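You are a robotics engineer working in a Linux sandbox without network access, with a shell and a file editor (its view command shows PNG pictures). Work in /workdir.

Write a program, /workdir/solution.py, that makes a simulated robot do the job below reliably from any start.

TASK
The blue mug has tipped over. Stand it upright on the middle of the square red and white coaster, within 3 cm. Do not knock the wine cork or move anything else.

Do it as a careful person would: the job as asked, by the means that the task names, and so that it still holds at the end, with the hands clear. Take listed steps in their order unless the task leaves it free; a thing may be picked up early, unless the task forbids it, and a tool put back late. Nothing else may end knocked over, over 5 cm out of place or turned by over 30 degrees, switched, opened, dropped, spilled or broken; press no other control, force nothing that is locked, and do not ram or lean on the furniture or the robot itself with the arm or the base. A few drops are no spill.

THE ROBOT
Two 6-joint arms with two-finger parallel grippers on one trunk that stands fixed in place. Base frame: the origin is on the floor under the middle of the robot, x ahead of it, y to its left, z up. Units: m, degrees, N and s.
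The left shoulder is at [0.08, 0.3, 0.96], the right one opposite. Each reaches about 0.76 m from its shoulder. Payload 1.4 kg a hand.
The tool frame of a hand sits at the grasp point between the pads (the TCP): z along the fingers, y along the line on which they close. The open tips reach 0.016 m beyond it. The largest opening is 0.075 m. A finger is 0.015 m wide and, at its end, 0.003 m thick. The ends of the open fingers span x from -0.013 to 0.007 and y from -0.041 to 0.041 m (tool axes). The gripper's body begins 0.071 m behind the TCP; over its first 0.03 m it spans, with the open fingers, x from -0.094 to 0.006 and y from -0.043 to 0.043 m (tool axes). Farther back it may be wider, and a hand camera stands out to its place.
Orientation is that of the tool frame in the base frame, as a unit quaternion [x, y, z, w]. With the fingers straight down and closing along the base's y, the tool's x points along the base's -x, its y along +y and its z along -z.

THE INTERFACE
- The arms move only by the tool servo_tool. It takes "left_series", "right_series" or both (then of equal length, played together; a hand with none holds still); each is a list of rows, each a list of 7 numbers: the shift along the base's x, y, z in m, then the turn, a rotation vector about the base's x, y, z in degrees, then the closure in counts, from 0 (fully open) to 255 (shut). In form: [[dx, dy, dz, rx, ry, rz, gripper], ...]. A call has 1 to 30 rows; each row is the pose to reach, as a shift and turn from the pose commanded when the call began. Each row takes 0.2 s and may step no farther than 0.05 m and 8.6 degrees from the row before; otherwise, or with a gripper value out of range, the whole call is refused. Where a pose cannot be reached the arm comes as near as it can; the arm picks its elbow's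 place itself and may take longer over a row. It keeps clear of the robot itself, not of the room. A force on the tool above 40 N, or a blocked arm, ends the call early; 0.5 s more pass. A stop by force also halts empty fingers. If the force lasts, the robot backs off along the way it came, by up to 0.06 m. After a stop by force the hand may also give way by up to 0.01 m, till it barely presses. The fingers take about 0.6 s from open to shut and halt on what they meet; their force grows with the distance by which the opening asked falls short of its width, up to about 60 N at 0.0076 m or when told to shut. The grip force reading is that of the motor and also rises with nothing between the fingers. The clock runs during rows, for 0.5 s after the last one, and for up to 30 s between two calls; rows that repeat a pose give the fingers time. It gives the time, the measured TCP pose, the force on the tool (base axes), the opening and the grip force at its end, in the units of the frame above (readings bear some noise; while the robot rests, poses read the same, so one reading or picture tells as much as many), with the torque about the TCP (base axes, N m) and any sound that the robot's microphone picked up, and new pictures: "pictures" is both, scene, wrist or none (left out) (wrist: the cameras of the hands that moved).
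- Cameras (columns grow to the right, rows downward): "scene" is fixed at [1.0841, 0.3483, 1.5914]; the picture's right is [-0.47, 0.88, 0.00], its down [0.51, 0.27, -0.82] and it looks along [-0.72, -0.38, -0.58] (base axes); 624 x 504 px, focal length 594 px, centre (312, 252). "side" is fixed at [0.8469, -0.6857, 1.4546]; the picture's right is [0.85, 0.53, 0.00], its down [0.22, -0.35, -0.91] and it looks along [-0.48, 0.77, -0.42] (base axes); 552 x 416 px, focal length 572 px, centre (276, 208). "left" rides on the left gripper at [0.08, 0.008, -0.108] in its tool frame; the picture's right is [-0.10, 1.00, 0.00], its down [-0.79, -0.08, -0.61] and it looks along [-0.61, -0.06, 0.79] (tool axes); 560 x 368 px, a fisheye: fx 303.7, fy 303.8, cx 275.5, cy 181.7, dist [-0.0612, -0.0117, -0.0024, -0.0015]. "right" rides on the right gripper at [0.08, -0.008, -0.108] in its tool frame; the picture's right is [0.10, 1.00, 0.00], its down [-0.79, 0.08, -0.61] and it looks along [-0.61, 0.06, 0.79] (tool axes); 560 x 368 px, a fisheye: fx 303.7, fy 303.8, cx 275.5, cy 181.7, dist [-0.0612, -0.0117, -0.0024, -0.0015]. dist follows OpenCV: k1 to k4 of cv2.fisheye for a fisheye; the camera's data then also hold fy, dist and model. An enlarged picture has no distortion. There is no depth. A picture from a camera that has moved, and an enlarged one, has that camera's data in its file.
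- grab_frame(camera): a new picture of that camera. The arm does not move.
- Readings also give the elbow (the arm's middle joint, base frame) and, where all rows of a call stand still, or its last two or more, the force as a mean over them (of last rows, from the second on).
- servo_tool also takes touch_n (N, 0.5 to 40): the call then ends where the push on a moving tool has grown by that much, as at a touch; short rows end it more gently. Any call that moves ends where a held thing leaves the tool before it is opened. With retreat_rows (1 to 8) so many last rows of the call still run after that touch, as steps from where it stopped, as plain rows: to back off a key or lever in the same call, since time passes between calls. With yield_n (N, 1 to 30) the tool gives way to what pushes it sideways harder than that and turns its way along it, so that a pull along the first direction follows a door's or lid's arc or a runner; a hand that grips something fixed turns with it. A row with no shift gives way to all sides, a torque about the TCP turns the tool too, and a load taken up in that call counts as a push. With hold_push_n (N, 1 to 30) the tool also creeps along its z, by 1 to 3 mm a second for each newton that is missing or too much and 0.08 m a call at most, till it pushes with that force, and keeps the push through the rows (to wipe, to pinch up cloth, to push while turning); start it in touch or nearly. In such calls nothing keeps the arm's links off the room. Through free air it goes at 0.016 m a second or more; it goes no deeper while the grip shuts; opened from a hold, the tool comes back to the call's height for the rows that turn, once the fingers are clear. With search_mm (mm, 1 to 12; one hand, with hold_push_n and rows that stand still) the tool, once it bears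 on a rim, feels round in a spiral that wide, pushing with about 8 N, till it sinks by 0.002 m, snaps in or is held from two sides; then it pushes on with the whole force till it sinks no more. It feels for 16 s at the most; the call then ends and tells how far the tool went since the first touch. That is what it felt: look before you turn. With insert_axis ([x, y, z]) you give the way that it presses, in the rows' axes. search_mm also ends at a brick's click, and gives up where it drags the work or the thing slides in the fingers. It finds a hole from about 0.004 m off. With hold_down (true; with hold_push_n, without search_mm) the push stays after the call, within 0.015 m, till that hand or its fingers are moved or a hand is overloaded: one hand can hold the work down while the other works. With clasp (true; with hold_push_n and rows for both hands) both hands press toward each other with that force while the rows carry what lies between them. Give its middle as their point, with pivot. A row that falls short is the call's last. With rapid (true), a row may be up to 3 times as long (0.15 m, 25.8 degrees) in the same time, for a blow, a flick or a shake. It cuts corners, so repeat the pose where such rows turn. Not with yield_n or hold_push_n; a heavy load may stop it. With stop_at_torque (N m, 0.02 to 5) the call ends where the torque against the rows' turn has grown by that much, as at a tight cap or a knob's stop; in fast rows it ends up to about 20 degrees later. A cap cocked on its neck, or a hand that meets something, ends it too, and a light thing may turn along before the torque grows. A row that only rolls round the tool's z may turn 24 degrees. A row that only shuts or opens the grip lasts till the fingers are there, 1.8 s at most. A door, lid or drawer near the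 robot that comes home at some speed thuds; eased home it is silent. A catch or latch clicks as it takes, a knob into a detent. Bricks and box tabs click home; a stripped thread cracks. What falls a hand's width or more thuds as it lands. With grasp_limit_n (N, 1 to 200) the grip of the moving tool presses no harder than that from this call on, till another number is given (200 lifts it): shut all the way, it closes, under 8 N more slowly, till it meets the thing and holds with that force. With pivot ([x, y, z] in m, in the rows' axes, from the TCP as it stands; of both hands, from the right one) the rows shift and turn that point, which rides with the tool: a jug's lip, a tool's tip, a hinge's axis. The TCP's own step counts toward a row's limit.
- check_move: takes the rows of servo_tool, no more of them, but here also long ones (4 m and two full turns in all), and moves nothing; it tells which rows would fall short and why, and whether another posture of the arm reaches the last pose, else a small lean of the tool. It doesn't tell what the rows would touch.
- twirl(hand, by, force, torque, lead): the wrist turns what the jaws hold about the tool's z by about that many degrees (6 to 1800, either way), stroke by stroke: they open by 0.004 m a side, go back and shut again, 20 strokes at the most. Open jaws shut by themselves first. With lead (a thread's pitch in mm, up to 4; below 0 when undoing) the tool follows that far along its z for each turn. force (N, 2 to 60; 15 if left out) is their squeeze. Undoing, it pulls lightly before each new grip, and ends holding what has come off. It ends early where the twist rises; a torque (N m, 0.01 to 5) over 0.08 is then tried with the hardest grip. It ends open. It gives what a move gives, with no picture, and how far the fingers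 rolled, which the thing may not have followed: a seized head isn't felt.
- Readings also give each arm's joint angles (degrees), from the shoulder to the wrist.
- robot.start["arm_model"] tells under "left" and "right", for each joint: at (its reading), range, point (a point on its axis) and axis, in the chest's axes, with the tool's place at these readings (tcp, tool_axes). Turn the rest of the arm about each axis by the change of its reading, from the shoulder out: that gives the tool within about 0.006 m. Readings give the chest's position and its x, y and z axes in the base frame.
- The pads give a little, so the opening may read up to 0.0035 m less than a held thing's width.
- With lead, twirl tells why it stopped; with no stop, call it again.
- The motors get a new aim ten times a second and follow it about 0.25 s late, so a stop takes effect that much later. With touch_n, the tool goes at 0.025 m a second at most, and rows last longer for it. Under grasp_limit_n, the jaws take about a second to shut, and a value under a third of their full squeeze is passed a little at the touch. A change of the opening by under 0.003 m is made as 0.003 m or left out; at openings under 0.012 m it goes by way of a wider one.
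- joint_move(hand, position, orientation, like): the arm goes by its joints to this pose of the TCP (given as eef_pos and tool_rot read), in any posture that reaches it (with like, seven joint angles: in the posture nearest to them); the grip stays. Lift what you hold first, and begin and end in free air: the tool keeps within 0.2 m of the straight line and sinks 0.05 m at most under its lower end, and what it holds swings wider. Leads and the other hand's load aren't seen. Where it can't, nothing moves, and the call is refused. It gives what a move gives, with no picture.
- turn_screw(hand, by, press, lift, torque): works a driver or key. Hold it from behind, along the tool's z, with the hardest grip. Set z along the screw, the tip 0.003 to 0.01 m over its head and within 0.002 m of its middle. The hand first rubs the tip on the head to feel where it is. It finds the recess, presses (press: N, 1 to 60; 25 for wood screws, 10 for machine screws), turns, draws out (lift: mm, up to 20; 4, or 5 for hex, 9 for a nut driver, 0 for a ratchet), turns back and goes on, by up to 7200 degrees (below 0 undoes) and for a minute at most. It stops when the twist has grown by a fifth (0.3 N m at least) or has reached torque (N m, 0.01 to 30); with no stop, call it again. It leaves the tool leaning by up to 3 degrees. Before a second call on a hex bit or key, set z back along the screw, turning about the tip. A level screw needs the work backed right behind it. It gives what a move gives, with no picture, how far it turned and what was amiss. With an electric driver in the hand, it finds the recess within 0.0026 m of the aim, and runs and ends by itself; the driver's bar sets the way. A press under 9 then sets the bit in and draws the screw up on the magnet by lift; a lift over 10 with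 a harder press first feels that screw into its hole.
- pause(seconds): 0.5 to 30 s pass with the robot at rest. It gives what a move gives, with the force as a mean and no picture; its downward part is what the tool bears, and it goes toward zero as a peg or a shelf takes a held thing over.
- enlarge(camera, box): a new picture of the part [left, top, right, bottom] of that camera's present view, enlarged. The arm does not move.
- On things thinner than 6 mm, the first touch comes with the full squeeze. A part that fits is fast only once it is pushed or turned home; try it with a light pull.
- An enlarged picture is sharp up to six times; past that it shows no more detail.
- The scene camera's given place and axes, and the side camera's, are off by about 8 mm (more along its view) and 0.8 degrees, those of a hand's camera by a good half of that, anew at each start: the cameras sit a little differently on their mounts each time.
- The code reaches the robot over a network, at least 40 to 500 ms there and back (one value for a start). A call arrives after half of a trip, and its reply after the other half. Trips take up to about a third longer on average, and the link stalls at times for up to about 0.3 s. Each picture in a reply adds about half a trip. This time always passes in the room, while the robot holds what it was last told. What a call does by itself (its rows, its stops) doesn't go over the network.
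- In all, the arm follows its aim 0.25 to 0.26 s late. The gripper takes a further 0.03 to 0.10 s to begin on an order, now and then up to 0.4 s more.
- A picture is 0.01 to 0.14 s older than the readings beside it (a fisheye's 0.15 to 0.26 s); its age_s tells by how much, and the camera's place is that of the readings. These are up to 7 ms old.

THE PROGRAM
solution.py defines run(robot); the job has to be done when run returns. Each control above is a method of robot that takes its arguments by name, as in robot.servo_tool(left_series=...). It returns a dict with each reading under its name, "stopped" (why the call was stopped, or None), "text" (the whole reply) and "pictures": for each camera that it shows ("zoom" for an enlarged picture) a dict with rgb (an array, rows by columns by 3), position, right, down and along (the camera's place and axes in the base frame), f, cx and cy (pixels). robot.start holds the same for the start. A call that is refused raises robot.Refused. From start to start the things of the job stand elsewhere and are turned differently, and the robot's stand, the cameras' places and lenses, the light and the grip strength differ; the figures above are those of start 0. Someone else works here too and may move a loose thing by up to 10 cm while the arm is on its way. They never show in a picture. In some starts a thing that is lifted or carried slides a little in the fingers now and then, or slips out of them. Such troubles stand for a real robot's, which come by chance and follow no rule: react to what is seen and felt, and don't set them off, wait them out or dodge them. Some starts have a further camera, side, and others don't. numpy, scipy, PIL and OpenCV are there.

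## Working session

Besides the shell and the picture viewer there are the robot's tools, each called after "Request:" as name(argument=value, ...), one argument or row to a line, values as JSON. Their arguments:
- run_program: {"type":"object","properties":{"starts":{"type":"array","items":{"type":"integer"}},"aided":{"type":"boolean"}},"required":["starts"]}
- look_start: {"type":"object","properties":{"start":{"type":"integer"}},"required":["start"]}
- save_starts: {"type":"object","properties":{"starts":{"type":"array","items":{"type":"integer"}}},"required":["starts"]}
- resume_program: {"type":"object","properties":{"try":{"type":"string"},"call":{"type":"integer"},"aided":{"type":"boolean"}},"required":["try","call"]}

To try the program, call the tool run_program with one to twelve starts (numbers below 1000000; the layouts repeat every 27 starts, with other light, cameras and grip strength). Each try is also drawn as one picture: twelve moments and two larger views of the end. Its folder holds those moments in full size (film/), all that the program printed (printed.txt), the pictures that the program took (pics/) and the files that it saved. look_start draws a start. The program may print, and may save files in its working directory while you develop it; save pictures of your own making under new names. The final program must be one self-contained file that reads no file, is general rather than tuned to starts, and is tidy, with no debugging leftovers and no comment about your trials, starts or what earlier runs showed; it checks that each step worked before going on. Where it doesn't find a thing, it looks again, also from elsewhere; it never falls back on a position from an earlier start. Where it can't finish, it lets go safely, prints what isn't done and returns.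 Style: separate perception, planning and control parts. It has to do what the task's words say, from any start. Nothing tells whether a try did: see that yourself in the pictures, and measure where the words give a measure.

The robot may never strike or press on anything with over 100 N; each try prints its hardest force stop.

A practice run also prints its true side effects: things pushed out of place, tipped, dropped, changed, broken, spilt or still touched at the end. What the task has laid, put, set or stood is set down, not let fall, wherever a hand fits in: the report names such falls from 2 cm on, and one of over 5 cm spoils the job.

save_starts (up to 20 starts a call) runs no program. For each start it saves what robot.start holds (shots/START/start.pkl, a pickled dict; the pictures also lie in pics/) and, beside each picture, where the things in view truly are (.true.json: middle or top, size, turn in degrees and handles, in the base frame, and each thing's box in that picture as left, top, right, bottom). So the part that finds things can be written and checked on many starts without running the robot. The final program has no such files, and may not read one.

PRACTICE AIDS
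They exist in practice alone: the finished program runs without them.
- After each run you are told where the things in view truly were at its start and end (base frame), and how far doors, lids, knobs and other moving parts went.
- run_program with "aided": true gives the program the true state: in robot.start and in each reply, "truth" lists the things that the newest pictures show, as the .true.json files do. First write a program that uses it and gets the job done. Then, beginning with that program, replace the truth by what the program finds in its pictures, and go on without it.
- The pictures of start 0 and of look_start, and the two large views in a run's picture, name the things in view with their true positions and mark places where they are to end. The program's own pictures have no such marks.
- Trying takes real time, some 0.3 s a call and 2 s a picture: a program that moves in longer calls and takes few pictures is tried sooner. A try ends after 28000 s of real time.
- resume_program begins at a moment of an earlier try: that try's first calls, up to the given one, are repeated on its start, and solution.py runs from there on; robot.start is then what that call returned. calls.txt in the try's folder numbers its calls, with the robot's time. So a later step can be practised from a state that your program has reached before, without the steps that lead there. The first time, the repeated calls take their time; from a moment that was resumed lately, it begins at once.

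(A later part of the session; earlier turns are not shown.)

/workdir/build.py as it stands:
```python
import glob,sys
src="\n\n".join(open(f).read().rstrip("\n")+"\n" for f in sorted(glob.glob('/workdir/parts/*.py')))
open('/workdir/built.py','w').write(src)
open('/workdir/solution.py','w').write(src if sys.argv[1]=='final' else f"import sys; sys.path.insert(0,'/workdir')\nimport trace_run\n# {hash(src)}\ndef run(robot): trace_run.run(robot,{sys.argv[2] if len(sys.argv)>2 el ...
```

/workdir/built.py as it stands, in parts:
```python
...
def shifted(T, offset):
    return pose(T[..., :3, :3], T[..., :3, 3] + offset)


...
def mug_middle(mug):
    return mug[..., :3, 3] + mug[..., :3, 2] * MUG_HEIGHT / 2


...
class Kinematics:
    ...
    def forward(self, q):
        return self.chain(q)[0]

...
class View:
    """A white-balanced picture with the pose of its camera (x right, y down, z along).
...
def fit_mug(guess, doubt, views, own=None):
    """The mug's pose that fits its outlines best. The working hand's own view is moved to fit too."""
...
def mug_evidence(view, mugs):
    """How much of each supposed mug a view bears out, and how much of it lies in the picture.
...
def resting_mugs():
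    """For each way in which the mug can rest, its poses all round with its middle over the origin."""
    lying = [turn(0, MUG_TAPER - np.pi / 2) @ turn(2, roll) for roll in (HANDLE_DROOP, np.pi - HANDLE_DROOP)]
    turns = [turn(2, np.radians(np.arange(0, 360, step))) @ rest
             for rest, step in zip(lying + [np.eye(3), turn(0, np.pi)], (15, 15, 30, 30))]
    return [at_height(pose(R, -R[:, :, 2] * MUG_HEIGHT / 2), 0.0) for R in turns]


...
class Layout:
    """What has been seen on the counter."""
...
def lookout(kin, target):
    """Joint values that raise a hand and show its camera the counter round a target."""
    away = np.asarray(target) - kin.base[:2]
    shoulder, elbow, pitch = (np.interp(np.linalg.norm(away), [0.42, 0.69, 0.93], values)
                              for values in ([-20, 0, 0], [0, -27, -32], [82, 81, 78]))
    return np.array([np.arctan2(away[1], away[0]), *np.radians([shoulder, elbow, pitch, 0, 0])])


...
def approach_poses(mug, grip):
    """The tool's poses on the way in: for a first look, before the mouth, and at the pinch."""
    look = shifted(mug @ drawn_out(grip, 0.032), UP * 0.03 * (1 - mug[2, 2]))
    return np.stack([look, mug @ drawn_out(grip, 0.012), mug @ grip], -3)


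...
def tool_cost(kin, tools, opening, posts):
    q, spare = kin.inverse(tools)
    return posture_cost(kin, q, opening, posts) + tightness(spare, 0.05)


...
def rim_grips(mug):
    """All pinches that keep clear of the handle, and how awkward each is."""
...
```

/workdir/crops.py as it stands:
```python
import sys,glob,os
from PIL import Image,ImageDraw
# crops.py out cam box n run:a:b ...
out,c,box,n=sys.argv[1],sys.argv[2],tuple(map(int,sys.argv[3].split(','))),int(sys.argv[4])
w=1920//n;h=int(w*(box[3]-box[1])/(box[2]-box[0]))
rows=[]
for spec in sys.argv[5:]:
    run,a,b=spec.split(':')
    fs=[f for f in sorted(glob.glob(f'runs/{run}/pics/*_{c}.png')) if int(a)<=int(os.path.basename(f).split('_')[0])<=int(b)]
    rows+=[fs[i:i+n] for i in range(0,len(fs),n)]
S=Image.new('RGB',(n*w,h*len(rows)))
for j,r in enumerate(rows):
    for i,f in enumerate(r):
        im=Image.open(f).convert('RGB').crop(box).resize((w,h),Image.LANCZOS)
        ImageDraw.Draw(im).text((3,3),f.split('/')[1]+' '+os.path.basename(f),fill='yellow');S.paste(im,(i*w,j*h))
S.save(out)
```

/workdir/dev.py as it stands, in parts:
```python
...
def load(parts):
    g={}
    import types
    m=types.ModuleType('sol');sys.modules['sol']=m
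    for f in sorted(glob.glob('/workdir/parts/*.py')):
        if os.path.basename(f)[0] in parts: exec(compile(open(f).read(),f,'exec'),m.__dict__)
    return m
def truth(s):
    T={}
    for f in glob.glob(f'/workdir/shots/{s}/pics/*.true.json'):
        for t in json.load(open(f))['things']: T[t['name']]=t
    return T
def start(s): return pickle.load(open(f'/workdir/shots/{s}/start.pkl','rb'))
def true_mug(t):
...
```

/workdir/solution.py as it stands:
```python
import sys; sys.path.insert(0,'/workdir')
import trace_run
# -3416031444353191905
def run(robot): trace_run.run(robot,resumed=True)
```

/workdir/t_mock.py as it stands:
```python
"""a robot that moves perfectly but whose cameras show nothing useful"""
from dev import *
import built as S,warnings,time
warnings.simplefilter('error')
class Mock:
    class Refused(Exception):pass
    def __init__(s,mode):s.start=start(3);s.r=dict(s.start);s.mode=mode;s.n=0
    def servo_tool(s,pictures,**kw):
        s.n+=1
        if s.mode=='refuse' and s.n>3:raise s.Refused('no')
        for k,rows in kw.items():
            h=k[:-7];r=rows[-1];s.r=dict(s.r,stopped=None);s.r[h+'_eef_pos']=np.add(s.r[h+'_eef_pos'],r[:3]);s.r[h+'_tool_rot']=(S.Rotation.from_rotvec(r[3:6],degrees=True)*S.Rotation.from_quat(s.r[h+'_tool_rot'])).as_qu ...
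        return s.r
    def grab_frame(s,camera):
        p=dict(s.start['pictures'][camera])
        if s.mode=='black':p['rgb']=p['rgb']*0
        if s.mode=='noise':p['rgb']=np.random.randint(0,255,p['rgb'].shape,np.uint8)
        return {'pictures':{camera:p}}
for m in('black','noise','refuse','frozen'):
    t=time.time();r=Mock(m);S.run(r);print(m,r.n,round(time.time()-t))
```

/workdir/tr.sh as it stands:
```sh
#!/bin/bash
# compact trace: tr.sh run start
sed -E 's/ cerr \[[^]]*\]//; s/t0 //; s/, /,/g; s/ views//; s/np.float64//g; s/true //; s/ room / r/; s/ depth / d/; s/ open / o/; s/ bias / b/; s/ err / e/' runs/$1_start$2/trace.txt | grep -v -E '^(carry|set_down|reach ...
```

```bash
cd /workdir && ./tr.sh 025 2819 | cut -c1-170
```

```text
survey True #8 [570,-121] h0 tilt70 e[5,5,0] [-1,0,-2]
    steady ['scene','side','right'] corks [[548,300]] [546,297] bottles [[4,2]]
pinch ('right',True,[2,35,79],'lean',(60.0))
sight True #18 [570,-121] h0 tilt70 e[5,5,0] [-1,0,-2] b[-1,6,-3,-1,0,1] o48.0/0N r235/165
sight True #23 [570,-121] h0 tilt70 e[5,5,1] [-1,0,-2] b[-1,6,-3,-1,-1,0] o48.0/0N r222/165
sight True #28 [570,-121] h0 tilt70 e[6,5,1] [-1,0,-3] b[-1,8,-2,-1,-1,0] o48.0/0N r181/166
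track #35 [597,-112] h0 tilt61 e[5,3,0] [-1,0,-1] b[0,6,-5,-2,0,0] o6.2/53N r196/147 d12
pick_up False #35 [597,-112] h0 tilt61 e[5,3,0] [-1,0,-1] b[0,6,-5,-2,0,0] o6.2/53N r196/147 d12
track #39 [597,-112] h0 tilt61 e[6,3,0] [-1,0,-1] b[0,6,-5,-2,0,1] o6.2/53N r196/147 d13
let_go None t130 #42 [600,-122] h0 tilt68 e[9,16,2] [-11,4,1]
survey True #49 [600,-122] h0 tilt68 e[5,1,-1] [0,0,0]
    steady ['scene','side','left','right'] corks [[548,300]] [546,297] bottles [[4,2]]
pinch ('right',True,[9,34,76],'lean',(55.0))
sight True #62 [600,-122] h0 tilt68 e[5,1,-1] [0,0,0] b[1,8,-5,-2,0,1] o48.0/0N r247/159
sight True #68 [600,-122] h0 tilt68 e[5,1,-1] [0,0,0] b[1,5,-4,-2,0,1] o48.0/0N r238/159
sight True #74 [608,-122] h0 tilt67 e[2,2,1] [0,-1,12] b[-2,4,-3,-2,0,0] o48.0/0N r197/156
track #82 [622,-116] h0 tilt64 e[5,0,0] [-1,-1,3] b[1,4,-6,-2,0,1] o6.6/53N r206/147 d18
track #87 [618,-118] h14 tilt62 e[5,-1,0] [-2,0,1] b[1,4,-6,-3,0,1] o6.6/53N r208/150 d18
track #92 [618,-119] h29 tilt61 e[5,-1,0] [-1,-1,0] b[2,4,-6,-3,0,1] o6.6/53N r208/151 d19
track #97 [582,-105] h13 tilt42 e[6,0,-1] [-1,1,0] b[-1,1,-8,-2,1,0] o6.6/53N r177/145 d18
track #102 [547,-89] h19 tilt22 e[5,2,1] [0,1,-2] b[-4,-1,-7,-2,1,0] o6.6/53N r166/150 d16
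track #107 [529,-83] h22 tilt0 e[4,1,0] [1,-1,-2] b[-2,-5,-8,-2,1,-1] o6.6/53N r157/127 d18
track #112 [528,-85] h0 tilt0 e[5,2,1] [2,1,-3] b[-2,-5,-8,-2,2,-1] o6.6/53N r157/129 d18
let_go None t220 #114 [528,-83] h0 tilerr [5,1,3] [1,1,-3]
survey True #120 [528,-83] h0 tilt0 e[6,1,1] [1,1,-3]
    steady ['scene','side','left','right'] corks [[548,296]] [546,297] bottles [[4,-2]]
pinch ('right',True,[-19,29,77],'lean',(50.0))
sight True #133 [528,-83] h0 tilt0 e[6,1,1] [1,1,-3] b[3,-7,-7,-1,1,-1] o48.0/0N r197/128
sight True #138 [528,-83] h0 tilt0 e[6,1,1] [1,0,-3] b[4,-8,-7,-1,1,-1] o48.0/0N r183/128
sight True #143 [528,-83] h0 tilt0 e[6,1,1] [1,0,-3] b[3,-8,-6,-1,1,-1] o48.0/0N r163/128
track #151 [520,-78] h19 tilt2 e[5,1,0] [2,0,-5] b[2,-8,-7,0,1,-1] o9.7/53N r172/122 d31
track #156 [548,-15] h17 tilt6 e[5,1,1] [1,0,-2] b[2,-8,-8,-2,1,-1] o8.2/45N r121/67 d30
track #161 [584,-18] h5 tilt1 e[6,0,0] [-2,0,-2] b[-3,-6,-9,-2,1,0] o8.6/44N r68/48 d30
track #166 [586,-21] h1 tilt1 e[5,0,1] [0,0,-2] b[-3,-5,-9,-3,1,0] o8.6/45N r67/48 d31
let_go None t285 #168 [584,-21] h1 tilerr [6,1,2] [-1,0,-1]
survey True #174 [584,-21] h1 tilt0 e[5,1,2] [0,0,-2]
    steady ['scene','side','left','right'] corks [[548,296]] [546,297] bottles [[-116,-86],[4,-2]]
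pinch None
survey True #180 [584,-21] h1 tilt0 e[6,4,2] [0,0,-3]
    steady ['scene','side','left','right'] corks [[552,300]] [546,297] bottles [[4,2]]
pinch ('right',True,[-17,31,76],'lean',(55.0))
sight True #193 [584,-21] h1 tilt0 e[7,3,2] [0,0,-3] b[1,-3,-8,-2,0,0] o48.0/0N r125/50
sight True #199 [584,-21] h1 tilt0 e[7,3,1] [0,0,-3] b[4,-4,-9,-2,1,-1] o48.0/0N r107/50
sight True #205 [584,-20] h2 tilt0 e[6,2,0] [0,0,-2] b[4,-5,-10,-2,0,-1] o48.0/0N r81/49
track #213 [589,-16] h4 tilt3 e[6,3,2] [6,2,-17] b[3,-6,-10,-2,0,-1] o8.2/53N r91/31 d21
track #218 [585,-12] h23 tilt2 e[7,3,1] [0,0,-3] b[3,-5,-9,-2,0,-1] o8.2/53N r91/32 d21
track #223 [600,-7] h23 tilt0 e[6,2,2] [0,0,-2] b[1,-4,-10,-3,0,0] o8.2/53N r70/36 d22
track #228 [603,-6] h1 tilt1 e[6,2,1] [1,0,-1] b[1,-3,-11,-4,1,0] o8.2/53N r66/33 d21
let_go None t363 #230 [603,-5] h1 tilerr [6,2,2] [0,-1,-1]
survey True #236 [603,-5] h1 tilt0 e[5,2,2] [0,0,-1]
    steady ['scene','side','left','right'] corks [[548,300]] [546,297] bottles [[4,2]]
```

View /workdir/runs/025_start2819/film.png

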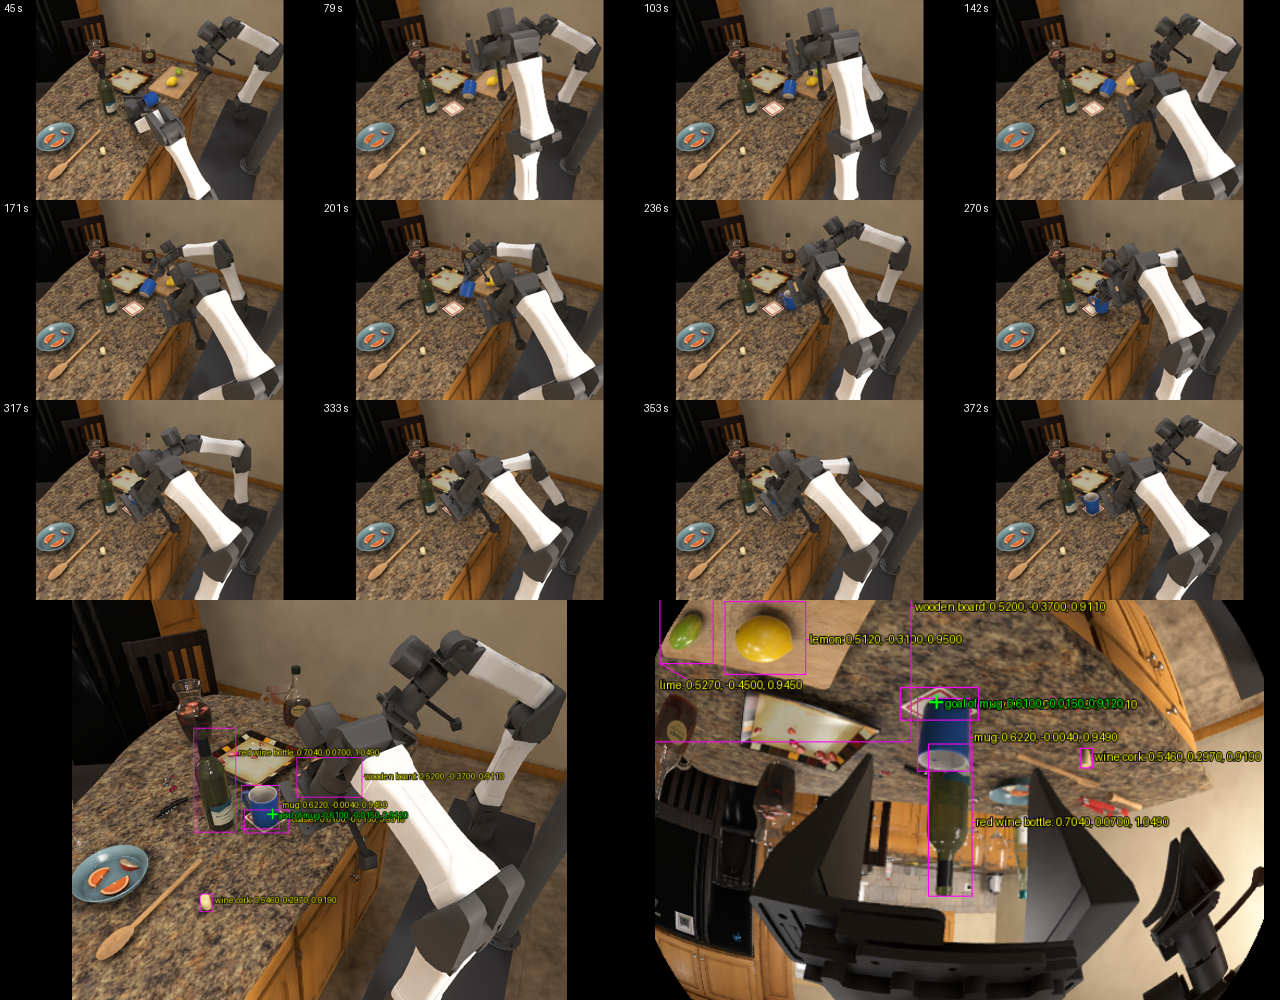

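```bash
cd /workdir && cat > t_x.py <<'E'
from dev import *
from multiprocessing import Pool
S=load('01234')
class Rb:start=start(11)
arms=[S.Arm(Rb,h) for h in S.HANDS]
for a in arms:
    q=S.lookout(a.kin,(.57,-.05));T=a.kin.forward(q);a.reply=dict(a.reply,**{a.hand+'_eef_pos':T[:3,3],a.hand+'_tool_rot':S.Rotation.from_matrix(T[:3,:3]).as_quat()})
rest=S.resting_mugs()
def job(a):
    x,y=a;out=[]
    for fam in (0,1):
        s=''
        for M in rest[fam]:
            M=S.shifted(M,[x,y,0]);L=S.Layout(M,np.array([.52,.12]),[(.56,.3,.011,.938)],[(.73,.07,.038,1.12),(.73,.07,.016,1.2)],[(.54,-.31,.04,.98)],np.ones((160,265),np.float32))
            g,aw=S.rim_grips(M);ap=S.approach_poses(M,g);c=[(S.tool_cost(r.kin,ap,S.ENTRY_OPENING,L.posts).max(-1)+aw).min() for r in arms]
            s+='.' if min(c)>=100 else ('LR' if min(c)<10 else 'lr')[int(np.argmin(c))]
        out.append(s)
    return x,y,out
print('mouth bearing',[int(round(np.degrees(np.arctan2(M[1,2],M[0,2])))) for M in rest[0]])
with Pool(2) as p:
    for r in p.map(job,[(x,y) for x in(.45,.52,.58,.64) for y in(-.17,-.08,.02,.12)]):print(*r)
E
OMP_NUM_THREADS=1 python3 t_x.py; python3 - <<'E'
from dev import *
for s in range(27):
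    T=truth(s);M=true_mug(T['mug']);print(s,(M[:3,3]+M[:3,2]*.0475).round(3),int(np.degrees(np.arctan2(M[1,2],M[0,2]))),T['coaster']['centre'][:2],T['wine cork']['centre'][:2])
E
```

```text
mouth bearing [90, 105, 120, 135, 150, 165, 180, -165, -150, -135, -120, -105, -90, -75, -60, -45, -30, -15, 0, 15, 30, 45, 60, 75]
0.45 -0.17 ['LLLLLLLLLLRRRr.....LLLLL', 'LLLLLLLLLLRRRr.....LLLLL']
0.45 -0.08 ['LLLRLLLLLLRRRRRRR..LLLLL', 'LLLRLLLLLLRRRRRRR..LLLLL']
0.45 0.02 ['LLLRRRRLLLRRRRRRR...LLLL', 'LLLRRRRLLLRRRRRRR...LLLL']
0.45 0.12 ['LLLRRRRRRRRRRRRRRR...LLL', 'LLLRRRRRRRRRRRRRRR...LLL']
0.52 -0.17 ['LLLLLLLLLLRr........LLLL', 'LLLLLLLLLLRr........LLLL']
0.52 -0.08 ['LLLLLLLLLLRRRrRR....LLLL', 'LLLLLLLLLLRRRrRR....LLLL']
0.52 0.02 ['LLLLRRRLLRRRRRRRR...LLLL', 'LLLLRRRLLRRRRRRRR...LLLL']
0.52 0.12 ['LLLRRRRRRLRRRRRRR....LLL', 'LLLRRRRRRLRRRRRRR....LLL']
0.58 -0.17 ['LLLLLLLLRR...........LLL', 'LLLLLLLLRR...........LLL']
0.58 -0.08 ['LLLLRLLLLRRRrRRr.....lLL', 'LLLRRLLLLRRRrRRr.....lLL']
0.58 0.02 ['LLLLRLRLRLRRRRRR.....lLL', 'LLLLRLRLLLRRRRRR.....lLL']
0.58 0.12 ['LLLLRRRRLLRRRRRR.....LLL', 'LLLLRRRRLLRRRRRR.....LLL']
0.64 -0.17 ['LLLLLLRRR...rRR........L', 'LLLLLLRRR...rRR........L']
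0.64 -0.08 ['LLLLLLLLRRRRRRr........L', 'LLLLLLLLRRRRRRr........L']
0.64 0.02 ['LLLLLRLLRRRRRRR.......lL', 'LLLLLLLLRRRRRRR.......lL']
0.64 0.12 ['LLLLLLRRRLRRRRr.......LL', 'LLLLLLLRRRRRRRr.......LL']
0 [ 0.601 -0.091  0.939] 81 [0.473, 0.121] [0.588, 0.265]
1 [ 0.601 -0.041  0.939] 81 [0.506, 0.151] [0.635, 0.429]
2 [ 0.601 -0.041  0.939] 81 [0.476, 0.375] [0.646, 0.389]
3 [ 0.601 -0.091  0.939] 81 [0.462, 0.35] [0.63, 0.513]
4 [ 0.551 -0.091  0.939] 81 [0.5, 0.08] [0.415, 0.194]
5 [ 0.551 -0.091  0.939] 81 [0.418, 0.226] [0.509, 0.426]
6 [ 0.651 -0.091  0.939] 81 [0.512, 0.06] [0.621, 0.207]
7 [ 0.601 -0.091  0.939] 81 [0.523, 0.229] [0.625, 0.228]
8 [ 0.601 -0.091  0.939] 81 [0.51, 0.175] [0.441, 0.307]
9 [ 0.601 -0.041  0.939] 81 [0.546, 0.323] [0.478, 0.433]
10 [ 0.551 -0.141  0.939] 81 [0.541, -0.007] [0.578, 0.285]
11 [ 0.543 -0.084  0.94 ] 78 [0.538, -0.011] [0.546, 0.297]
12 [ 0.651 -0.041  0.939] 81 [0.506, 0.069] [0.594, 0.31]
13 [ 0.601 -0.091  0.939] 81 [0.619, 0.064] [0.6, 0.277]
14 [ 0.551 -0.091  0.939] 81 [0.439, 0.07] [0.531, 0.196]
15 [ 0.601 -0.091  0.939] 81 [0.458, 0.062] [0.621, 0.199]
16 [ 0.601 -0.091  0.939] 81 [0.474, 0.376] [0.6, 0.38]
17 [ 0.601 -0.091  0.939] 81 [0.486, 0.069] [0.453, 0.171]
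18 [ 0.601 -0.041  0.939] 81 [0.536, 0.123] [0.556, 0.412]
19 [ 0.601 -0.141  0.939] 81 [0.468, 0.1] [0.442, 0.2]
20 [ 0.601 -0.141  0.939] 81 [0.564, 0.029] [0.643, 0.169]
21 [ 0.601 -0.141  0.939] 81 [0.5, 0.09] [0.474, 0.259]
22 [ 0.601 -0.041  0.939] 81 [0.45, 0.139] [0.559, 0.268]
23 [ 0.651 -0.091  0.939] 81 [0.538, 0.097] [0.679, 0.151]
24 [ 0.601 -0.141  0.939] 81 [0.526, 0.146] [0.63, 0.167]
25 [ 0.601 -0.091  0.939] 81 [0.482, 0.105] [0.431, 0.226]
26 [ 0.601 -0.091  0.939] 81 [0.486, 0.22] [0.599, 0.335]
```

```bash
cd /workdir && cat > t_own.py <<'E'
from t_bench import *
def job(f):
    log=pickle.load(open(f+'/log.pkl','rb'));grabs=[e for e in log if e[1]=='grab_frame']
    P=sorted((int(os.path.basename(x).split('_')[0]),os.path.basename(x)[:-4].split('_',1)[1],x) for x in glob.glob(f+'/pics/*.png'));P=[p for p in P if p[0]>0]
    if len(P)!=len(grabs):return []
    out=[];like={}
    for (n,c,x),e in zip(P,grabs):
        if c not in S.HANDS:continue
        p=json.load(open(x[:-4]+'.json'));p['rgb']=cv2.imread(x)[...,::-1]
        if c not in like:like[c]=S.View(p);continue
        M=true_mug(e[4]['mug']);v=S.View(p,like[c])
        if np.linalg.norm(v.eye-S.mug_middle(M))>0.24:continue
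        M=S.fit_mug(M,S.KNOWN,[],v)
        a,b=np.ravel(S.mug_evidence(v,M[None]));o,_=np.ravel(O.mug_evidence(v,M[None]))
        out.append((f[5:],n,b,o/b,a/b))
    return out
if __name__=='__main__':
    with Pool(2) as p:R=sum(p.map(job,[os.path.dirname(x) for x in sorted(glob.glob('runs/01[1-4]*/log.pkl'))],1),[])
    A=np.array([r[2:] for r in R]);print(len(A),np.percentile(A,[0,1,2,5,10,25,50],axis=0).round(2))
    for r in sorted(R,key=lambda r:r[4])[:30]:print(r[0],r[1],np.round(r[2:],2))
E
OMP_NUM_THREADS=1 python3 t_own.py
```

```text
618 [[0.2  0.8  0.76]
 [0.32 0.85 0.84]
 [0.35 0.87 0.85]
 [0.43 0.91 0.89]
 [0.5  0.92 0.91]
 [0.6  0.94 0.93]
 [0.62 0.96 0.96]]
011_start24 24 [0.3  0.92 0.76]
011_start26 25 [0.37 0.84 0.77]
012_start26 71 [0.49 0.87 0.8 ]
011_start23 172 [0.64 0.8  0.8 ]
014_start58 45 [0.64 0.83 0.82]
011_start24 94 [0.66 0.85 0.83]
011_start33 23 [0.2  0.85 0.84]
011_start30 198 [0.67 0.85 0.84]
011_start30 112 [0.51 0.85 0.84]
011_start30 124 [0.7  0.91 0.84]
011_start30 118 [0.54 0.86 0.85]
013_start50 59 [0.62 0.87 0.85]
011_start23 182 [0.63 0.85 0.85]
011_start30 185 [0.68 0.87 0.85]
014_start58 50 [0.64 0.86 0.86]
011_start26 141 [0.69 0.88 0.86]
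013_start50 94 [0.62 0.88 0.86]
011_start24 108 [0.67 0.92 0.86]
011_start34 25 [0.34 0.97 0.87]
013_start47 62 [0.62 0.88 0.87]
013_start46 35 [0.47 0.97 0.88]
013_start50 38 [0.45 0.91 0.88]
011_start34 49 [0.71 0.9  0.88]
014_start54 138 [0.71 0.9  0.88]
013_start50 99 [0.63 0.9  0.88]
011_start34 54 [0.7  0.9  0.88]
011_start23 154 [0.72 0.89 0.89]
014_start58 60 [0.69 0.89 0.89]
011_start32 29 [0.42 0.95 0.89]
011_start35 30 [0.38 0.91 0.89]
```

```bash
cd /workdir && python3 build.py final && python3 t_mock.py; awk 'length>110{print FILENAME": "FNR": "length}' solution.py; python3 -m pyflakes solution.py 2>&1 | head; cp solution.py solution_v2.py; python3 -c "print([s%27 for s in (2927,2954,2981,3008,3035,3062,3089,3116,3143,3170,3197,3224)])"
```

```text
Not done: the mug and the coaster could not both be found.
black 12 5
Not done: the mug and the coaster could not both be found.
noise 12 10
Not done: the robot refused a call (no).
refuse 4 1
Not done: the mug does not stand upright.
frozen 76 96
solution.py: 520: 112
python3.13: No module named pyflakes
[11, 11, 11, 11, 11, 11, 11, 11, 11, 11, 11, 11]Exception ignored in: <_io.FileIO name='/workdir/shots/3/start.pkl' mode='rb' closefd=True>
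Traceback (most recent call last):
  File "/workdir/dev.py", line 17, in start
    def start(s): return pickle.load(open(f'/workdir/shots/{s}/start.pkl','rb'))
ResourceWarning: unclosed file <_io.BufferedReader name='/workdir/shots/3/start.pkl'>
Exception ignored in: <_io.FileIO name='/workdir/shots/3/start.pkl' mode='rb' closefd=True>
Traceback (most recent call last):
  File "/workdir/dev.py", line 17, in start
    def start(s): return pickle.load(open(f'/workdir/shots/{s}/start.pkl','rb'))
ResourceWarning: unclosed file <_io.BufferedReader name='/workdir/shots/3/start.pkl'>
Exception ignored in: <_io.FileIO name='/workdir/shots/3/start.pkl' mode='rb' closefd=True>
Traceback (most recent call last):
  File "/workdir/dev.py", line 17, in start
    def start(s): return pickle.load(open(f'/workdir/shots/{s}/start.pkl','rb'))
ResourceWarning: unclosed file <_io.BufferedReader name='/workdir/shots/3/start.pkl'>
Exception ignored in: <_io.FileIO name='/workdir/shots/3/start.pkl' mode='rb' closefd=True>
Traceback (most recent call last):
  File "/workdir/dev.py", line 17, in start
    def start(s): return pickle.load(open(f'/workdir/shots/{s}/start.pkl','rb'))
ResourceWarning: unclosed file <_io.BufferedReader name='/workdir/shots/3/start.pkl'>
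```

Request:
run_program(
  starts=[2927,2954,2981,3008,3035,3062,3089,3116,3143,3170,3197,3224],
)

```text
start 2927: the program ran to its end; ended at 76 s after 87 calls; force stops 0; side effects: none; picture: runs/026_start2927/film.png
truly, at the start (base frame, m): mug middle [0.56, -0.087, 0.931], turned -11.0 degrees; coaster middle [0.538, -0.011, 0.901], turned 16.0 degrees; wine cork middle [0.546, 0.297, 0.919], turned 15.0 degrees; lemon middle [0.512, -0.31, 0.95], turned -112.0 degrees; wooden board middle [0.52, -0.37, 0.911], turned -90.0 degrees; lime middle [0.527, -0.45, 0.945], turned -62.0 degrees; serving drawer middle [0.576, -0.185, 0.761], slid to 0.0 (shut 0.0, open 0.4); wooden spoon middle [0.652, 0.35, 0.908], turned 92.0 degrees; bar drawer middle [0.576, 0.5, 0.762], slid to 0.0 (shut 0.0, open 0.4)
truly, at the end (base frame, m): mug middle [0.548, -0.018, 0.949], turned -21.0 degrees; coaster middle [0.538, -0.011, 0.901], turned 16.0 degrees; wine cork middle [0.546, 0.297, 0.919], turned 15.0 degrees; lemon middle [0.512, -0.31, 0.95], turned -112.0 degrees; wooden board middle [0.52, -0.37, 0.911], turned -90.0 degrees; lime middle [0.527, -0.45, 0.945], turned -62.0 degrees; red wine bottle middle [0.704, 0.07, 1.049], turned -102.0 degrees
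truly, parts that move: serving drawer slides from 0 (shut) to 400 (open) mm: 0 at the start, 0 to 0 on the way, 0 at the end; bar drawer slides from 0 (shut) to 400 (open) mm: 0 at the start, 0 to 0 on the way, 0 at the end; corkscrew lever turns from 0 (shut) to 130 (open) degrees: 0 at the start, 0 to 0 on the way, 0 at the end
The mug stands on the middle of the coaster.

start 2954: the program ran to its end; ended at 96 s after 86 calls; force stops 0; side effects: none; picture: runs/026_start2954/film.png
truly, at the start (base frame, m): mug middle [0.56, -0.087, 0.931], turned -11.0 degrees; coaster middle [0.538, -0.011, 0.901], turned 16.0 degrees; wine cork middle [0.546, 0.297, 0.919], turned 15.0 degrees; lemon middle [0.512, -0.31, 0.95], turned -112.0 degrees; wooden board middle [0.52, -0.37, 0.911], turned -90.0 degrees; lime middle [0.527, -0.45, 0.945], turned -62.0 degrees; serving drawer middle [0.576, -0.185, 0.761], slid to 0.0 (shut 0.0, open 0.4); wooden spoon middle [0.652, 0.35, 0.908], turned 92.0 degrees; bar drawer middle [0.576, 0.5, 0.762], slid to 0.0 (shut 0.0, open 0.4)
truly, at the end (base frame, m): mug middle [0.552, -0.016, 0.949], turned -21.0 degrees; coaster middle [0.538, -0.011, 0.901], turned 16.0 degrees; wine cork middle [0.546, 0.297, 0.919], turned 15.0 degrees; lemon middle [0.512, -0.31, 0.95], turned -112.0 degrees; wooden board middle [0.52, -0.37, 0.911], turned -90.0 degrees; lime middle [0.527, -0.45, 0.945], turned -62.0 degrees; red wine bottle middle [0.704, 0.07, 1.049], turned -102.0 degrees
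truly, parts that move: serving drawer slides from 0 (shut) to 400 (open) mm: 0 at the start, 0 to 0 on the way, 0 at the end; bar drawer slides from 0 (shut) to 400 (open) mm: 0 at the start, 0 to 0 on the way, 0 at the end; corkscrew worm turns from 0 (shut) to 90 (open) degrees: -0 at the start, -0 to -0 on the way, -0 at the end; corkscrew lever turns from 0 (shut) to 130 (open) degrees: 0 at the start, 0 to 0 on the way, 0 at the end
The mug stands on the middle of the coaster.

start 2981: the program ran to its end; ended at 116 s after 93 calls; force stops 0; side effects: none; picture: runs/026_start2981/film.png
truly, at the start (base frame, m): mug middle [0.56, -0.087, 0.931], turned -11.0 degrees; coaster middle [0.538, -0.011, 0.901], turned 16.0 degrees; wine cork middle [0.546, 0.297, 0.919], turned 15.0 degrees; lemon middle [0.512, -0.31, 0.95], turned -112.0 degrees; wooden board middle [0.52, -0.37, 0.911], turned -90.0 degrees; lime middle [0.527, -0.45, 0.945], turned -62.0 degrees; serving drawer middle [0.576, -0.185, 0.761], slid to 0.0 (shut 0.0, open 0.4); wooden spoon middle [0.652, 0.35, 0.908], turned 92.0 degrees; bar drawer middle [0.576, 0.5, 0.762], slid to 0.0 (shut 0.0, open 0.4)
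truly, at the end (base frame, m): mug middle [0.55, -0.013, 0.949], turned -22.0 degrees; coaster middle [0.538, -0.011, 0.901], turned 16.0 degrees; wine cork middle [0.546, 0.297, 0.919], turned 15.0 degrees; lemon middle [0.512, -0.31, 0.95], turned -112.0 degrees; wooden board middle [0.52, -0.37, 0.911], turned -90.0 degrees; lime middle [0.527, -0.45, 0.945], turned -62.0 degrees; red wine bottle middle [0.704, 0.07, 1.049], turned -102.0 degrees
truly, parts that move: serving drawer slides from 0 (shut) to 400 (open) mm: 0 at the start, 0 to 0 on the way, 0 at the end; bar drawer slides from 0 (shut) to 400 (open) mm: 0 at the start, 0 to 0 on the way, 0 at the end; corkscrew worm turns from 0 (shut) to 90 (open) degrees: -0 at the start, -0 to -0 on the way, -0 at the end; corkscrew lever turns from 0 (shut) to 130 (open) degrees: 0 at the start, 0 to 0 on the way, 0 at the end
The mug stands on the middle of the coaster.

start 3008: the program ran to its end; ended at 100 s after 87 calls; force stops 0; side effects: none; picture: runs/026_start3008/film.png
truly, at the start (base frame, m): mug middle [0.56, -0.087, 0.931], turned -11.0 degrees; coaster middle [0.538, -0.011, 0.901], turned 16.0 degrees; wine cork middle [0.546, 0.297, 0.919], turned 15.0 degrees; lemon middle [0.512, -0.31, 0.95], turned -112.0 degrees; wooden board middle [0.52, -0.37, 0.911], turned -90.0 degrees; lime middle [0.527, -0.45, 0.945], turned -62.0 degrees; serving drawer middle [0.576, -0.185, 0.761], slid to 0.0 (shut 0.0, open 0.4); wooden spoon middle [0.652, 0.35, 0.908], turned 92.0 degrees; bar drawer middle [0.576, 0.5, 0.762], slid to 0.0 (shut 0.0, open 0.4)
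truly, at the end (base frame, m): mug middle [0.55, -0.017, 0.949], turned -45.0 degrees; coaster middle [0.538, -0.011, 0.901], turned 16.0 degrees; wine cork middle [0.546, 0.297, 0.919], turned 15.0 degrees; lemon middle [0.512, -0.31, 0.95], turned -112.0 degrees; wooden board middle [0.52, -0.37, 0.911], turned -90.0 degrees; lime middle [0.527, -0.45, 0.945], turned -62.0 degrees; red wine bottle middle [0.704, 0.07, 1.049], turned -102.0 degrees
truly, parts that move: serving drawer slides from 0 (shut) to 400 (open) mm: 0 at the start, 0 to 0 on the way, 0 at the end; bar drawer slides from 0 (shut) to 400 (open) mm: 0 at the start, 0 to 0 on the way, 0 at the end; corkscrew worm turns from 0 (shut) to 90 (open) degrees: -0 at the start, -0 to -0 on the way, -0 at the end; corkscrew lever turns from 0 (shut) to 130 (open) degrees: 0 at the start, 0 to 0 on the way, 0 at the end
The mug stands on the middle of the coaster.

start 3035: the program ran to its end; ended at 83 s after 87 calls; force stops 0; side effects: none; picture: runs/026_start3035/film.png
truly, at the start (base frame, m): mug middle [0.56, -0.087, 0.931], turned -11.0 degrees; coaster middle [0.538, -0.011, 0.901], turned 16.0 degrees; wine cork middle [0.546, 0.297, 0.919], turned 15.0 degrees; lemon middle [0.512, -0.31, 0.95], turned -112.0 degrees; wooden board middle [0.52, -0.37, 0.911], turned -90.0 degrees; lime middle [0.527, -0.45, 0.945], turned -62.0 degrees; serving drawer middle [0.576, -0.185, 0.761], slid to 0.0 (shut 0.0, open 0.4); wooden spoon middle [0.652, 0.35, 0.908], turned 92.0 degrees; bar drawer middle [0.576, 0.5, 0.762], slid to 0.0 (shut 0.0, open 0.4)
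truly, at the end (base frame, m): mug middle [0.558, -0.019, 0.949], turned -9.0 degrees; coaster middle [0.538, -0.011, 0.901], turned 16.0 degrees; wine cork middle [0.546, 0.297, 0.919], turned 15.0 degrees; lemon middle [0.512, -0.31, 0.95], turned -112.0 degrees; wooden board middle [0.52, -0.37, 0.911], turned -90.0 degrees; lime middle [0.527, -0.45, 0.945], turned -62.0 degrees; red wine bottle middle [0.704, 0.07, 1.049], turned -102.0 degrees
truly, parts that move: serving drawer slides from 0 (shut) to 400 (open) mm: 0 at the start, 0 to 0 on the way, 0 at the end; bar drawer slides from 0 (shut) to 400 (open) mm: 0 at the start, 0 to 0 on the way, 0 at the end; corkscrew worm turns from 0 (shut) to 90 (open) degrees: -0 at the start, -0 to -0 on the way, -0 at the end; corkscrew lever turns from 0 (shut) to 130 (open) degrees: 0 at the start, 0 to 0 on the way, 0 at the end
The mug stands on the middle of the coaster.

start 3062: the program ran to its end; ended at 114 s after 82 calls; force stops 0; side effects: none; picture: runs/026_start3062/film.png
truly, at the start (base frame, m): mug middle [0.56, -0.087, 0.931], turned -11.0 degrees; coaster middle [0.538, -0.011, 0.901], turned 16.0 degrees; wine cork middle [0.546, 0.297, 0.919], turned 15.0 degrees; lemon middle [0.512, -0.31, 0.95], turned -112.0 degrees; wooden board middle [0.52, -0.37, 0.911], turned -90.0 degrees; lime middle [0.527, -0.45, 0.945], turned -62.0 degrees; serving drawer middle [0.576, -0.185, 0.761], slid to 0.0 (shut 0.0, open 0.4); wooden spoon middle [0.652, 0.35, 0.908], turned 92.0 degrees; bar drawer middle [0.576, 0.5, 0.762], slid to 0.0 (shut 0.0, open 0.4)
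truly, at the end (base frame, m): mug middle [0.553, -0.019, 0.949], turned -23.0 degrees; coaster middle [0.538, -0.011, 0.901], turned 16.0 degrees; wine cork middle [0.546, 0.297, 0.919], turned 15.0 degrees; lemon middle [0.512, -0.31, 0.95], turned -112.0 degrees; wooden board middle [0.52, -0.37, 0.911], turned -90.0 degrees; lime middle [0.527, -0.45, 0.945], turned -62.0 degrees; red wine bottle middle [0.704, 0.07, 1.049], turned -102.0 degrees
truly, parts that move: serving drawer slides from 0 (shut) to 400 (open) mm: 0 at the start, 0 to 0 on the way, 0 at the end; bar drawer slides from 0 (shut) to 400 (open) mm: 0 at the start, 0 to 0 on the way, 0 at the end; corkscrew worm turns from 0 (shut) to 90 (open) degrees: -0 at the start, -0 to -0 on the way, -0 at the end; corkscrew lever turns from 0 (shut) to 130 (open) degrees: 0 at the start, 0 to 0 on the way, 0 at the end
The mug stands on the middle of the coaster.

start 3089: the program ran to its end; ended at 81 s after 91 calls; force stops 0; side effects: none; picture: runs/026_start3089/film.png
truly, at the start (base frame, m): mug middle [0.56, -0.087, 0.931], turned -11.0 degrees; coaster middle [0.538, -0.011, 0.901], turned 16.0 degrees; wine cork middle [0.546, 0.297, 0.919], turned 15.0 degrees; lemon middle [0.512, -0.31, 0.95], turned -112.0 degrees; wooden board middle [0.52, -0.37, 0.911], turned -90.0 degrees; lime middle [0.527, -0.45, 0.945], turned -62.0 degrees; serving drawer middle [0.576, -0.185, 0.761], slid to 0.0 (shut 0.0, open 0.4); wooden spoon middle [0.652, 0.35, 0.908], turned 92.0 degrees; bar drawer middle [0.576, 0.5, 0.762], slid to 0.0 (shut 0.0, open 0.4)
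truly, at the end (base frame, m): mug middle [0.559, -0.019, 0.949], turned -28.0 degrees; coaster middle [0.544, -0.011, 0.901], turned 16.0 degrees; wine cork middle [0.546, 0.297, 0.919], turned 15.0 degrees; lemon middle [0.512, -0.31, 0.95], turned -112.0 degrees; wooden board middle [0.52, -0.37, 0.911], turned -90.0 degrees; lime middle [0.527, -0.45, 0.945], turned -62.0 degrees; red wine bottle middle [0.704, 0.07, 1.049], turned -102.0 degrees
truly, parts that move: serving drawer slides from 0 (shut) to 400 (open) mm: 0 at the start, 0 to 0 on the way, 0 at the end; bar drawer slides from 0 (shut) to 400 (open) mm: 0 at the start, 0 to 0 on the way, 0 at the end; corkscrew worm turns from 0 (shut) to 90 (open) degrees: -0 at the start, -0 to -0 on the way, -0 at the end; corkscrew lever turns from 0 (shut) to 130 (open) degrees: 0 at the start, 0 to 0 on the way, 0 at the end
The mug stands on the middle of the coaster.

start 3116: the program ran to its end; ended at 79 s after 83 calls; force stops 0; side effects: none; picture: runs/026_start3116/film.png
truly, at the start (base frame, m): mug middle [0.56, -0.087, 0.931], turned -11.0 degrees; coaster middle [0.538, -0.011, 0.901], turned 16.0 degrees; wine cork middle [0.546, 0.297, 0.919], turned 15.0 degrees; lemon middle [0.512, -0.31, 0.95], turned -112.0 degrees; wooden board middle [0.52, -0.37, 0.911], turned -90.0 degrees; lime middle [0.527, -0.45, 0.945], turned -62.0 degrees; serving drawer middle [0.576, -0.185, 0.761], slid to 0.0 (shut 0.0, open 0.4); wooden spoon middle [0.652, 0.35, 0.908], turned 92.0 degrees; bar drawer middle [0.576, 0.5, 0.762], slid to 0.0 (shut 0.0, open 0.4)
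truly, at the end (base frame, m): mug middle [0.556, -0.019, 0.949], turned -22.0 degrees; coaster middle [0.538, -0.011, 0.901], turned 16.0 degrees; wine cork middle [0.546, 0.297, 0.919], turned 15.0 degrees; lemon middle [0.512, -0.31, 0.95], turned -112.0 degrees; wooden board middle [0.52, -0.37, 0.911], turned -90.0 degrees; lime middle [0.527, -0.45, 0.945], turned -62.0 degrees; red wine bottle middle [0.704, 0.07, 1.049], turned -102.0 degrees
truly, parts that move: serving drawer slides from 0 (shut) to 400 (open) mm: 0 at the start, 0 to 0 on the way, 0 at the end; bar drawer slides from 0 (shut) to 400 (open) mm: 0 at the start, 0 to 0 on the way, 0 at the end; corkscrew worm turns from 0 (shut) to 90 (open) degrees: -0 at the start, -0 to -0 on the way, -0 at the end; corkscrew lever turns from 0 (shut) to 130 (open) degrees: 0 at the start, 0 to 0 on the way, 0 at the end
The mug stands on the middle of the coaster.

start 3143: the program ran to its end; ended at 181 s after 148 calls; force stops 0; side effects: none; picture: runs/026_start3143/film.png
truly, at the start (base frame, m): mug middle [0.56, -0.087, 0.931], turned -11.0 degrees; coaster middle [0.538, -0.011, 0.901], turned 16.0 degrees; wine cork middle [0.546, 0.297, 0.919], turned 15.0 degrees; lemon middle [0.512, -0.31, 0.95], turned -112.0 degrees; wooden board middle [0.52, -0.37, 0.911], turned -90.0 degrees; lime middle [0.527, -0.45, 0.945], turned -62.0 degrees; serving drawer middle [0.576, -0.185, 0.761], slid to 0.0 (shut 0.0, open 0.4); wooden spoon middle [0.652, 0.35, 0.908], turned 92.0 degrees; bar drawer middle [0.576, 0.5, 0.762], slid to 0.0 (shut 0.0, open 0.4)
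truly, at the end (base frame, m): mug middle [0.543, -0.016, 0.949], turned -39.0 degrees; coaster middle [0.54, -0.009, 0.901], turned 17.0 degrees; wine cork middle [0.546, 0.297, 0.919], turned 15.0 degrees; lemon middle [0.512, -0.31, 0.95], turned -112.0 degrees; wooden board middle [0.52, -0.37, 0.911], turned -90.0 degrees; lime middle [0.527, -0.45, 0.945], turned -62.0 degrees; red wine bottle middle [0.704, 0.07, 1.049], turned -102.0 degrees
truly, parts that move: serving drawer slides from 0 (shut) to 400 (open) mm: 0 at the start, 0 to 0 on the way, 0 at the end; bar drawer slides from 0 (shut) to 400 (open) mm: 0 at the start, 0 to 0 on the way, 0 at the end; corkscrew worm turns from 0 (shut) to 90 (open) degrees: -0 at the start, -0 to -0 on the way, -0 at the end; corkscrew lever turns from 0 (shut) to 130 (open) degrees: 0 at the start, 0 to 0 on the way, 0 at the end
The mug stands on the middle of the coaster.

start 3170: the program ran to its end; ended at 86 s after 83 calls; force stops 0; side effects: none; picture: runs/026_start3170/film.png
truly, at the start (base frame, m): mug middle [0.56, -0.087, 0.931], turned -11.0 degrees; coaster middle [0.538, -0.011, 0.901], turned 16.0 degrees; wine cork middle [0.546, 0.297, 0.919], turned 15.0 degrees; lemon middle [0.512, -0.31, 0.95], turned -112.0 degrees; wooden board middle [0.52, -0.37, 0.911], turned -90.0 degrees; lime middle [0.527, -0.45, 0.945], turned -62.0 degrees; serving drawer middle [0.576, -0.185, 0.761], slid to 0.0 (shut 0.0, open 0.4); wooden spoon middle [0.652, 0.35, 0.908], turned 92.0 degrees; bar drawer middle [0.576, 0.5, 0.762], slid to 0.0 (shut 0.0, open 0.4)
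truly, at the end (base frame, m): mug middle [0.551, -0.017, 0.949], turned -13.0 degrees; coaster middle [0.538, -0.011, 0.901], turned 16.0 degrees; wine cork middle [0.546, 0.297, 0.919], turned 15.0 degrees; lemon middle [0.512, -0.31, 0.95], turned -112.0 degrees; wooden board middle [0.52, -0.37, 0.911], turned -90.0 degrees; lime middle [0.527, -0.45, 0.945], turned -62.0 degrees
truly, parts that move: serving drawer slides from 0 (shut) to 400 (open) mm: 0 at the start, 0 to 0 on the way, 0 at the end; bar drawer slides from 0 (shut) to 400 (open) mm: 0 at the start, 0 to 0 on the way, 0 at the end; corkscrew worm turns from 0 (shut) to 90 (open) degrees: -0 at the start, -0 to -0 on the way, -0 at the end; corkscrew lever turns from 0 (shut) to 130 (open) degrees: 0 at the start, 0 to 0 on the way, 0 at the end
The mug stands on the middle of the coaster.

start 3197: the program ran to its end; ended at 72 s after 82 calls; force stops 0; side effects: none; picture: runs/026_start3197/film.png
truly, at the start (base frame, m): mug middle [0.56, -0.087, 0.931], turned -11.0 degrees; coaster middle [0.538, -0.011, 0.901], turned 16.0 degrees; wine cork middle [0.546, 0.297, 0.919], turned 15.0 degrees; lemon middle [0.512, -0.31, 0.95], turned -112.0 degrees; wooden board middle [0.52, -0.37, 0.911], turned -90.0 degrees; lime middle [0.527, -0.45, 0.945], turned -62.0 degrees; serving drawer middle [0.576, -0.185, 0.761], slid to 0.0 (shut 0.0, open 0.4); wooden spoon middle [0.652, 0.35, 0.908], turned 92.0 degrees; bar drawer middle [0.576, 0.5, 0.762], slid to 0.0 (shut 0.0, open 0.4)
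truly, at the end (base frame, m): mug middle [0.551, -0.02, 0.949], turned -42.0 degrees; coaster middle [0.539, -0.01, 0.901], turned 16.0 degrees; wine cork middle [0.546, 0.297, 0.919], turned 15.0 degrees; lemon middle [0.512, -0.31, 0.95], turned -112.0 degrees; wooden board middle [0.52, -0.37, 0.911], turned -90.0 degrees; lime middle [0.527, -0.45, 0.945], turned -62.0 degrees
truly, parts that move: serving drawer slides from 0 (shut) to 400 (open) mm: 0 at the start, 0 to 0 on the way, 0 at the end; bar drawer slides from 0 (shut) to 400 (open) mm: 0 at the start, 0 to 0 on the way, 0 at the end; corkscrew worm turns from 0 (shut) to 90 (open) degrees: -0 at the start, -0 to -0 on the way, -0 at the end; corkscrew lever turns from 0 (shut) to 130 (open) degrees: 0 at the start, 0 to 0 on the way, 0 at the end
The mug stands on the middle of the coaster.

start 3224: the program ran to its end; ended at 84 s after 91 calls; force stops 0; side effects: none; picture: runs/026_start3224/film.png
truly, at the start (base frame, m): mug middle [0.56, -0.087, 0.931], turned -11.0 degrees; coaster middle [0.538, -0.011, 0.901], turned 16.0 degrees; wine cork middle [0.546, 0.297, 0.919], turned 15.0 degrees; lemon middle [0.512, -0.31, 0.95], turned -112.0 degrees; wooden board middle [0.52, -0.37, 0.911], turned -90.0 degrees; lime middle [0.527, -0.45, 0.945], turned -62.0 degrees; serving drawer middle [0.576, -0.185, 0.761], slid to 0.0 (shut 0.0, open 0.4); wooden spoon middle [0.652, 0.35, 0.908], turned 92.0 degrees; bar drawer middle [0.576, 0.5, 0.762], slid to 0.0 (shut 0.0, open 0.4)
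truly, at the end (base frame, m): mug middle [0.552, -0.016, 0.949], turned -18.0 degrees; coaster middle [0.54, -0.012, 0.901], turned 16.0 degrees; wine cork middle [0.546, 0.297, 0.919], turned 15.0 degrees; lemon middle [0.512, -0.31, 0.95], turned -112.0 degrees; wooden board middle [0.52, -0.37, 0.911], turned -90.0 degrees; lime middle [0.527, -0.45, 0.945], turned -62.0 degrees; red wine bottle middle [0.704, 0.07, 1.049], turned -102.0 degrees
truly, parts that move: serving drawer slides from 0 (shut) to 400 (open) mm: 0 at the start, 0 to 0 on the way, 0 at the end; bar drawer slides from 0 (shut) to 400 (open) mm: 0 at the start, 0 to 0 on the way, 0 at the end; corkscrew worm turns from 0 (shut) to 90 (open) degrees: -0 at the start, -0 to -0 on the way, -0 at the end; corkscrew lever turns from 0 (shut) to 130 (open) degrees: 0 at the start, 0 to 0 on the way, 0 at the end
The mug stands on the middle of the coaster.
```

```bash
cd /workdir && python3 crops.py v/a.png side 100,100,400,330 7 026_start3143:20:150; sed -n 520p solution.py
```

```text
    return support(views, [mug])[0] + sum(np.sum(np.exp(-(ends / noise) ** 2)) for ends, noise in outlines) / 70
```

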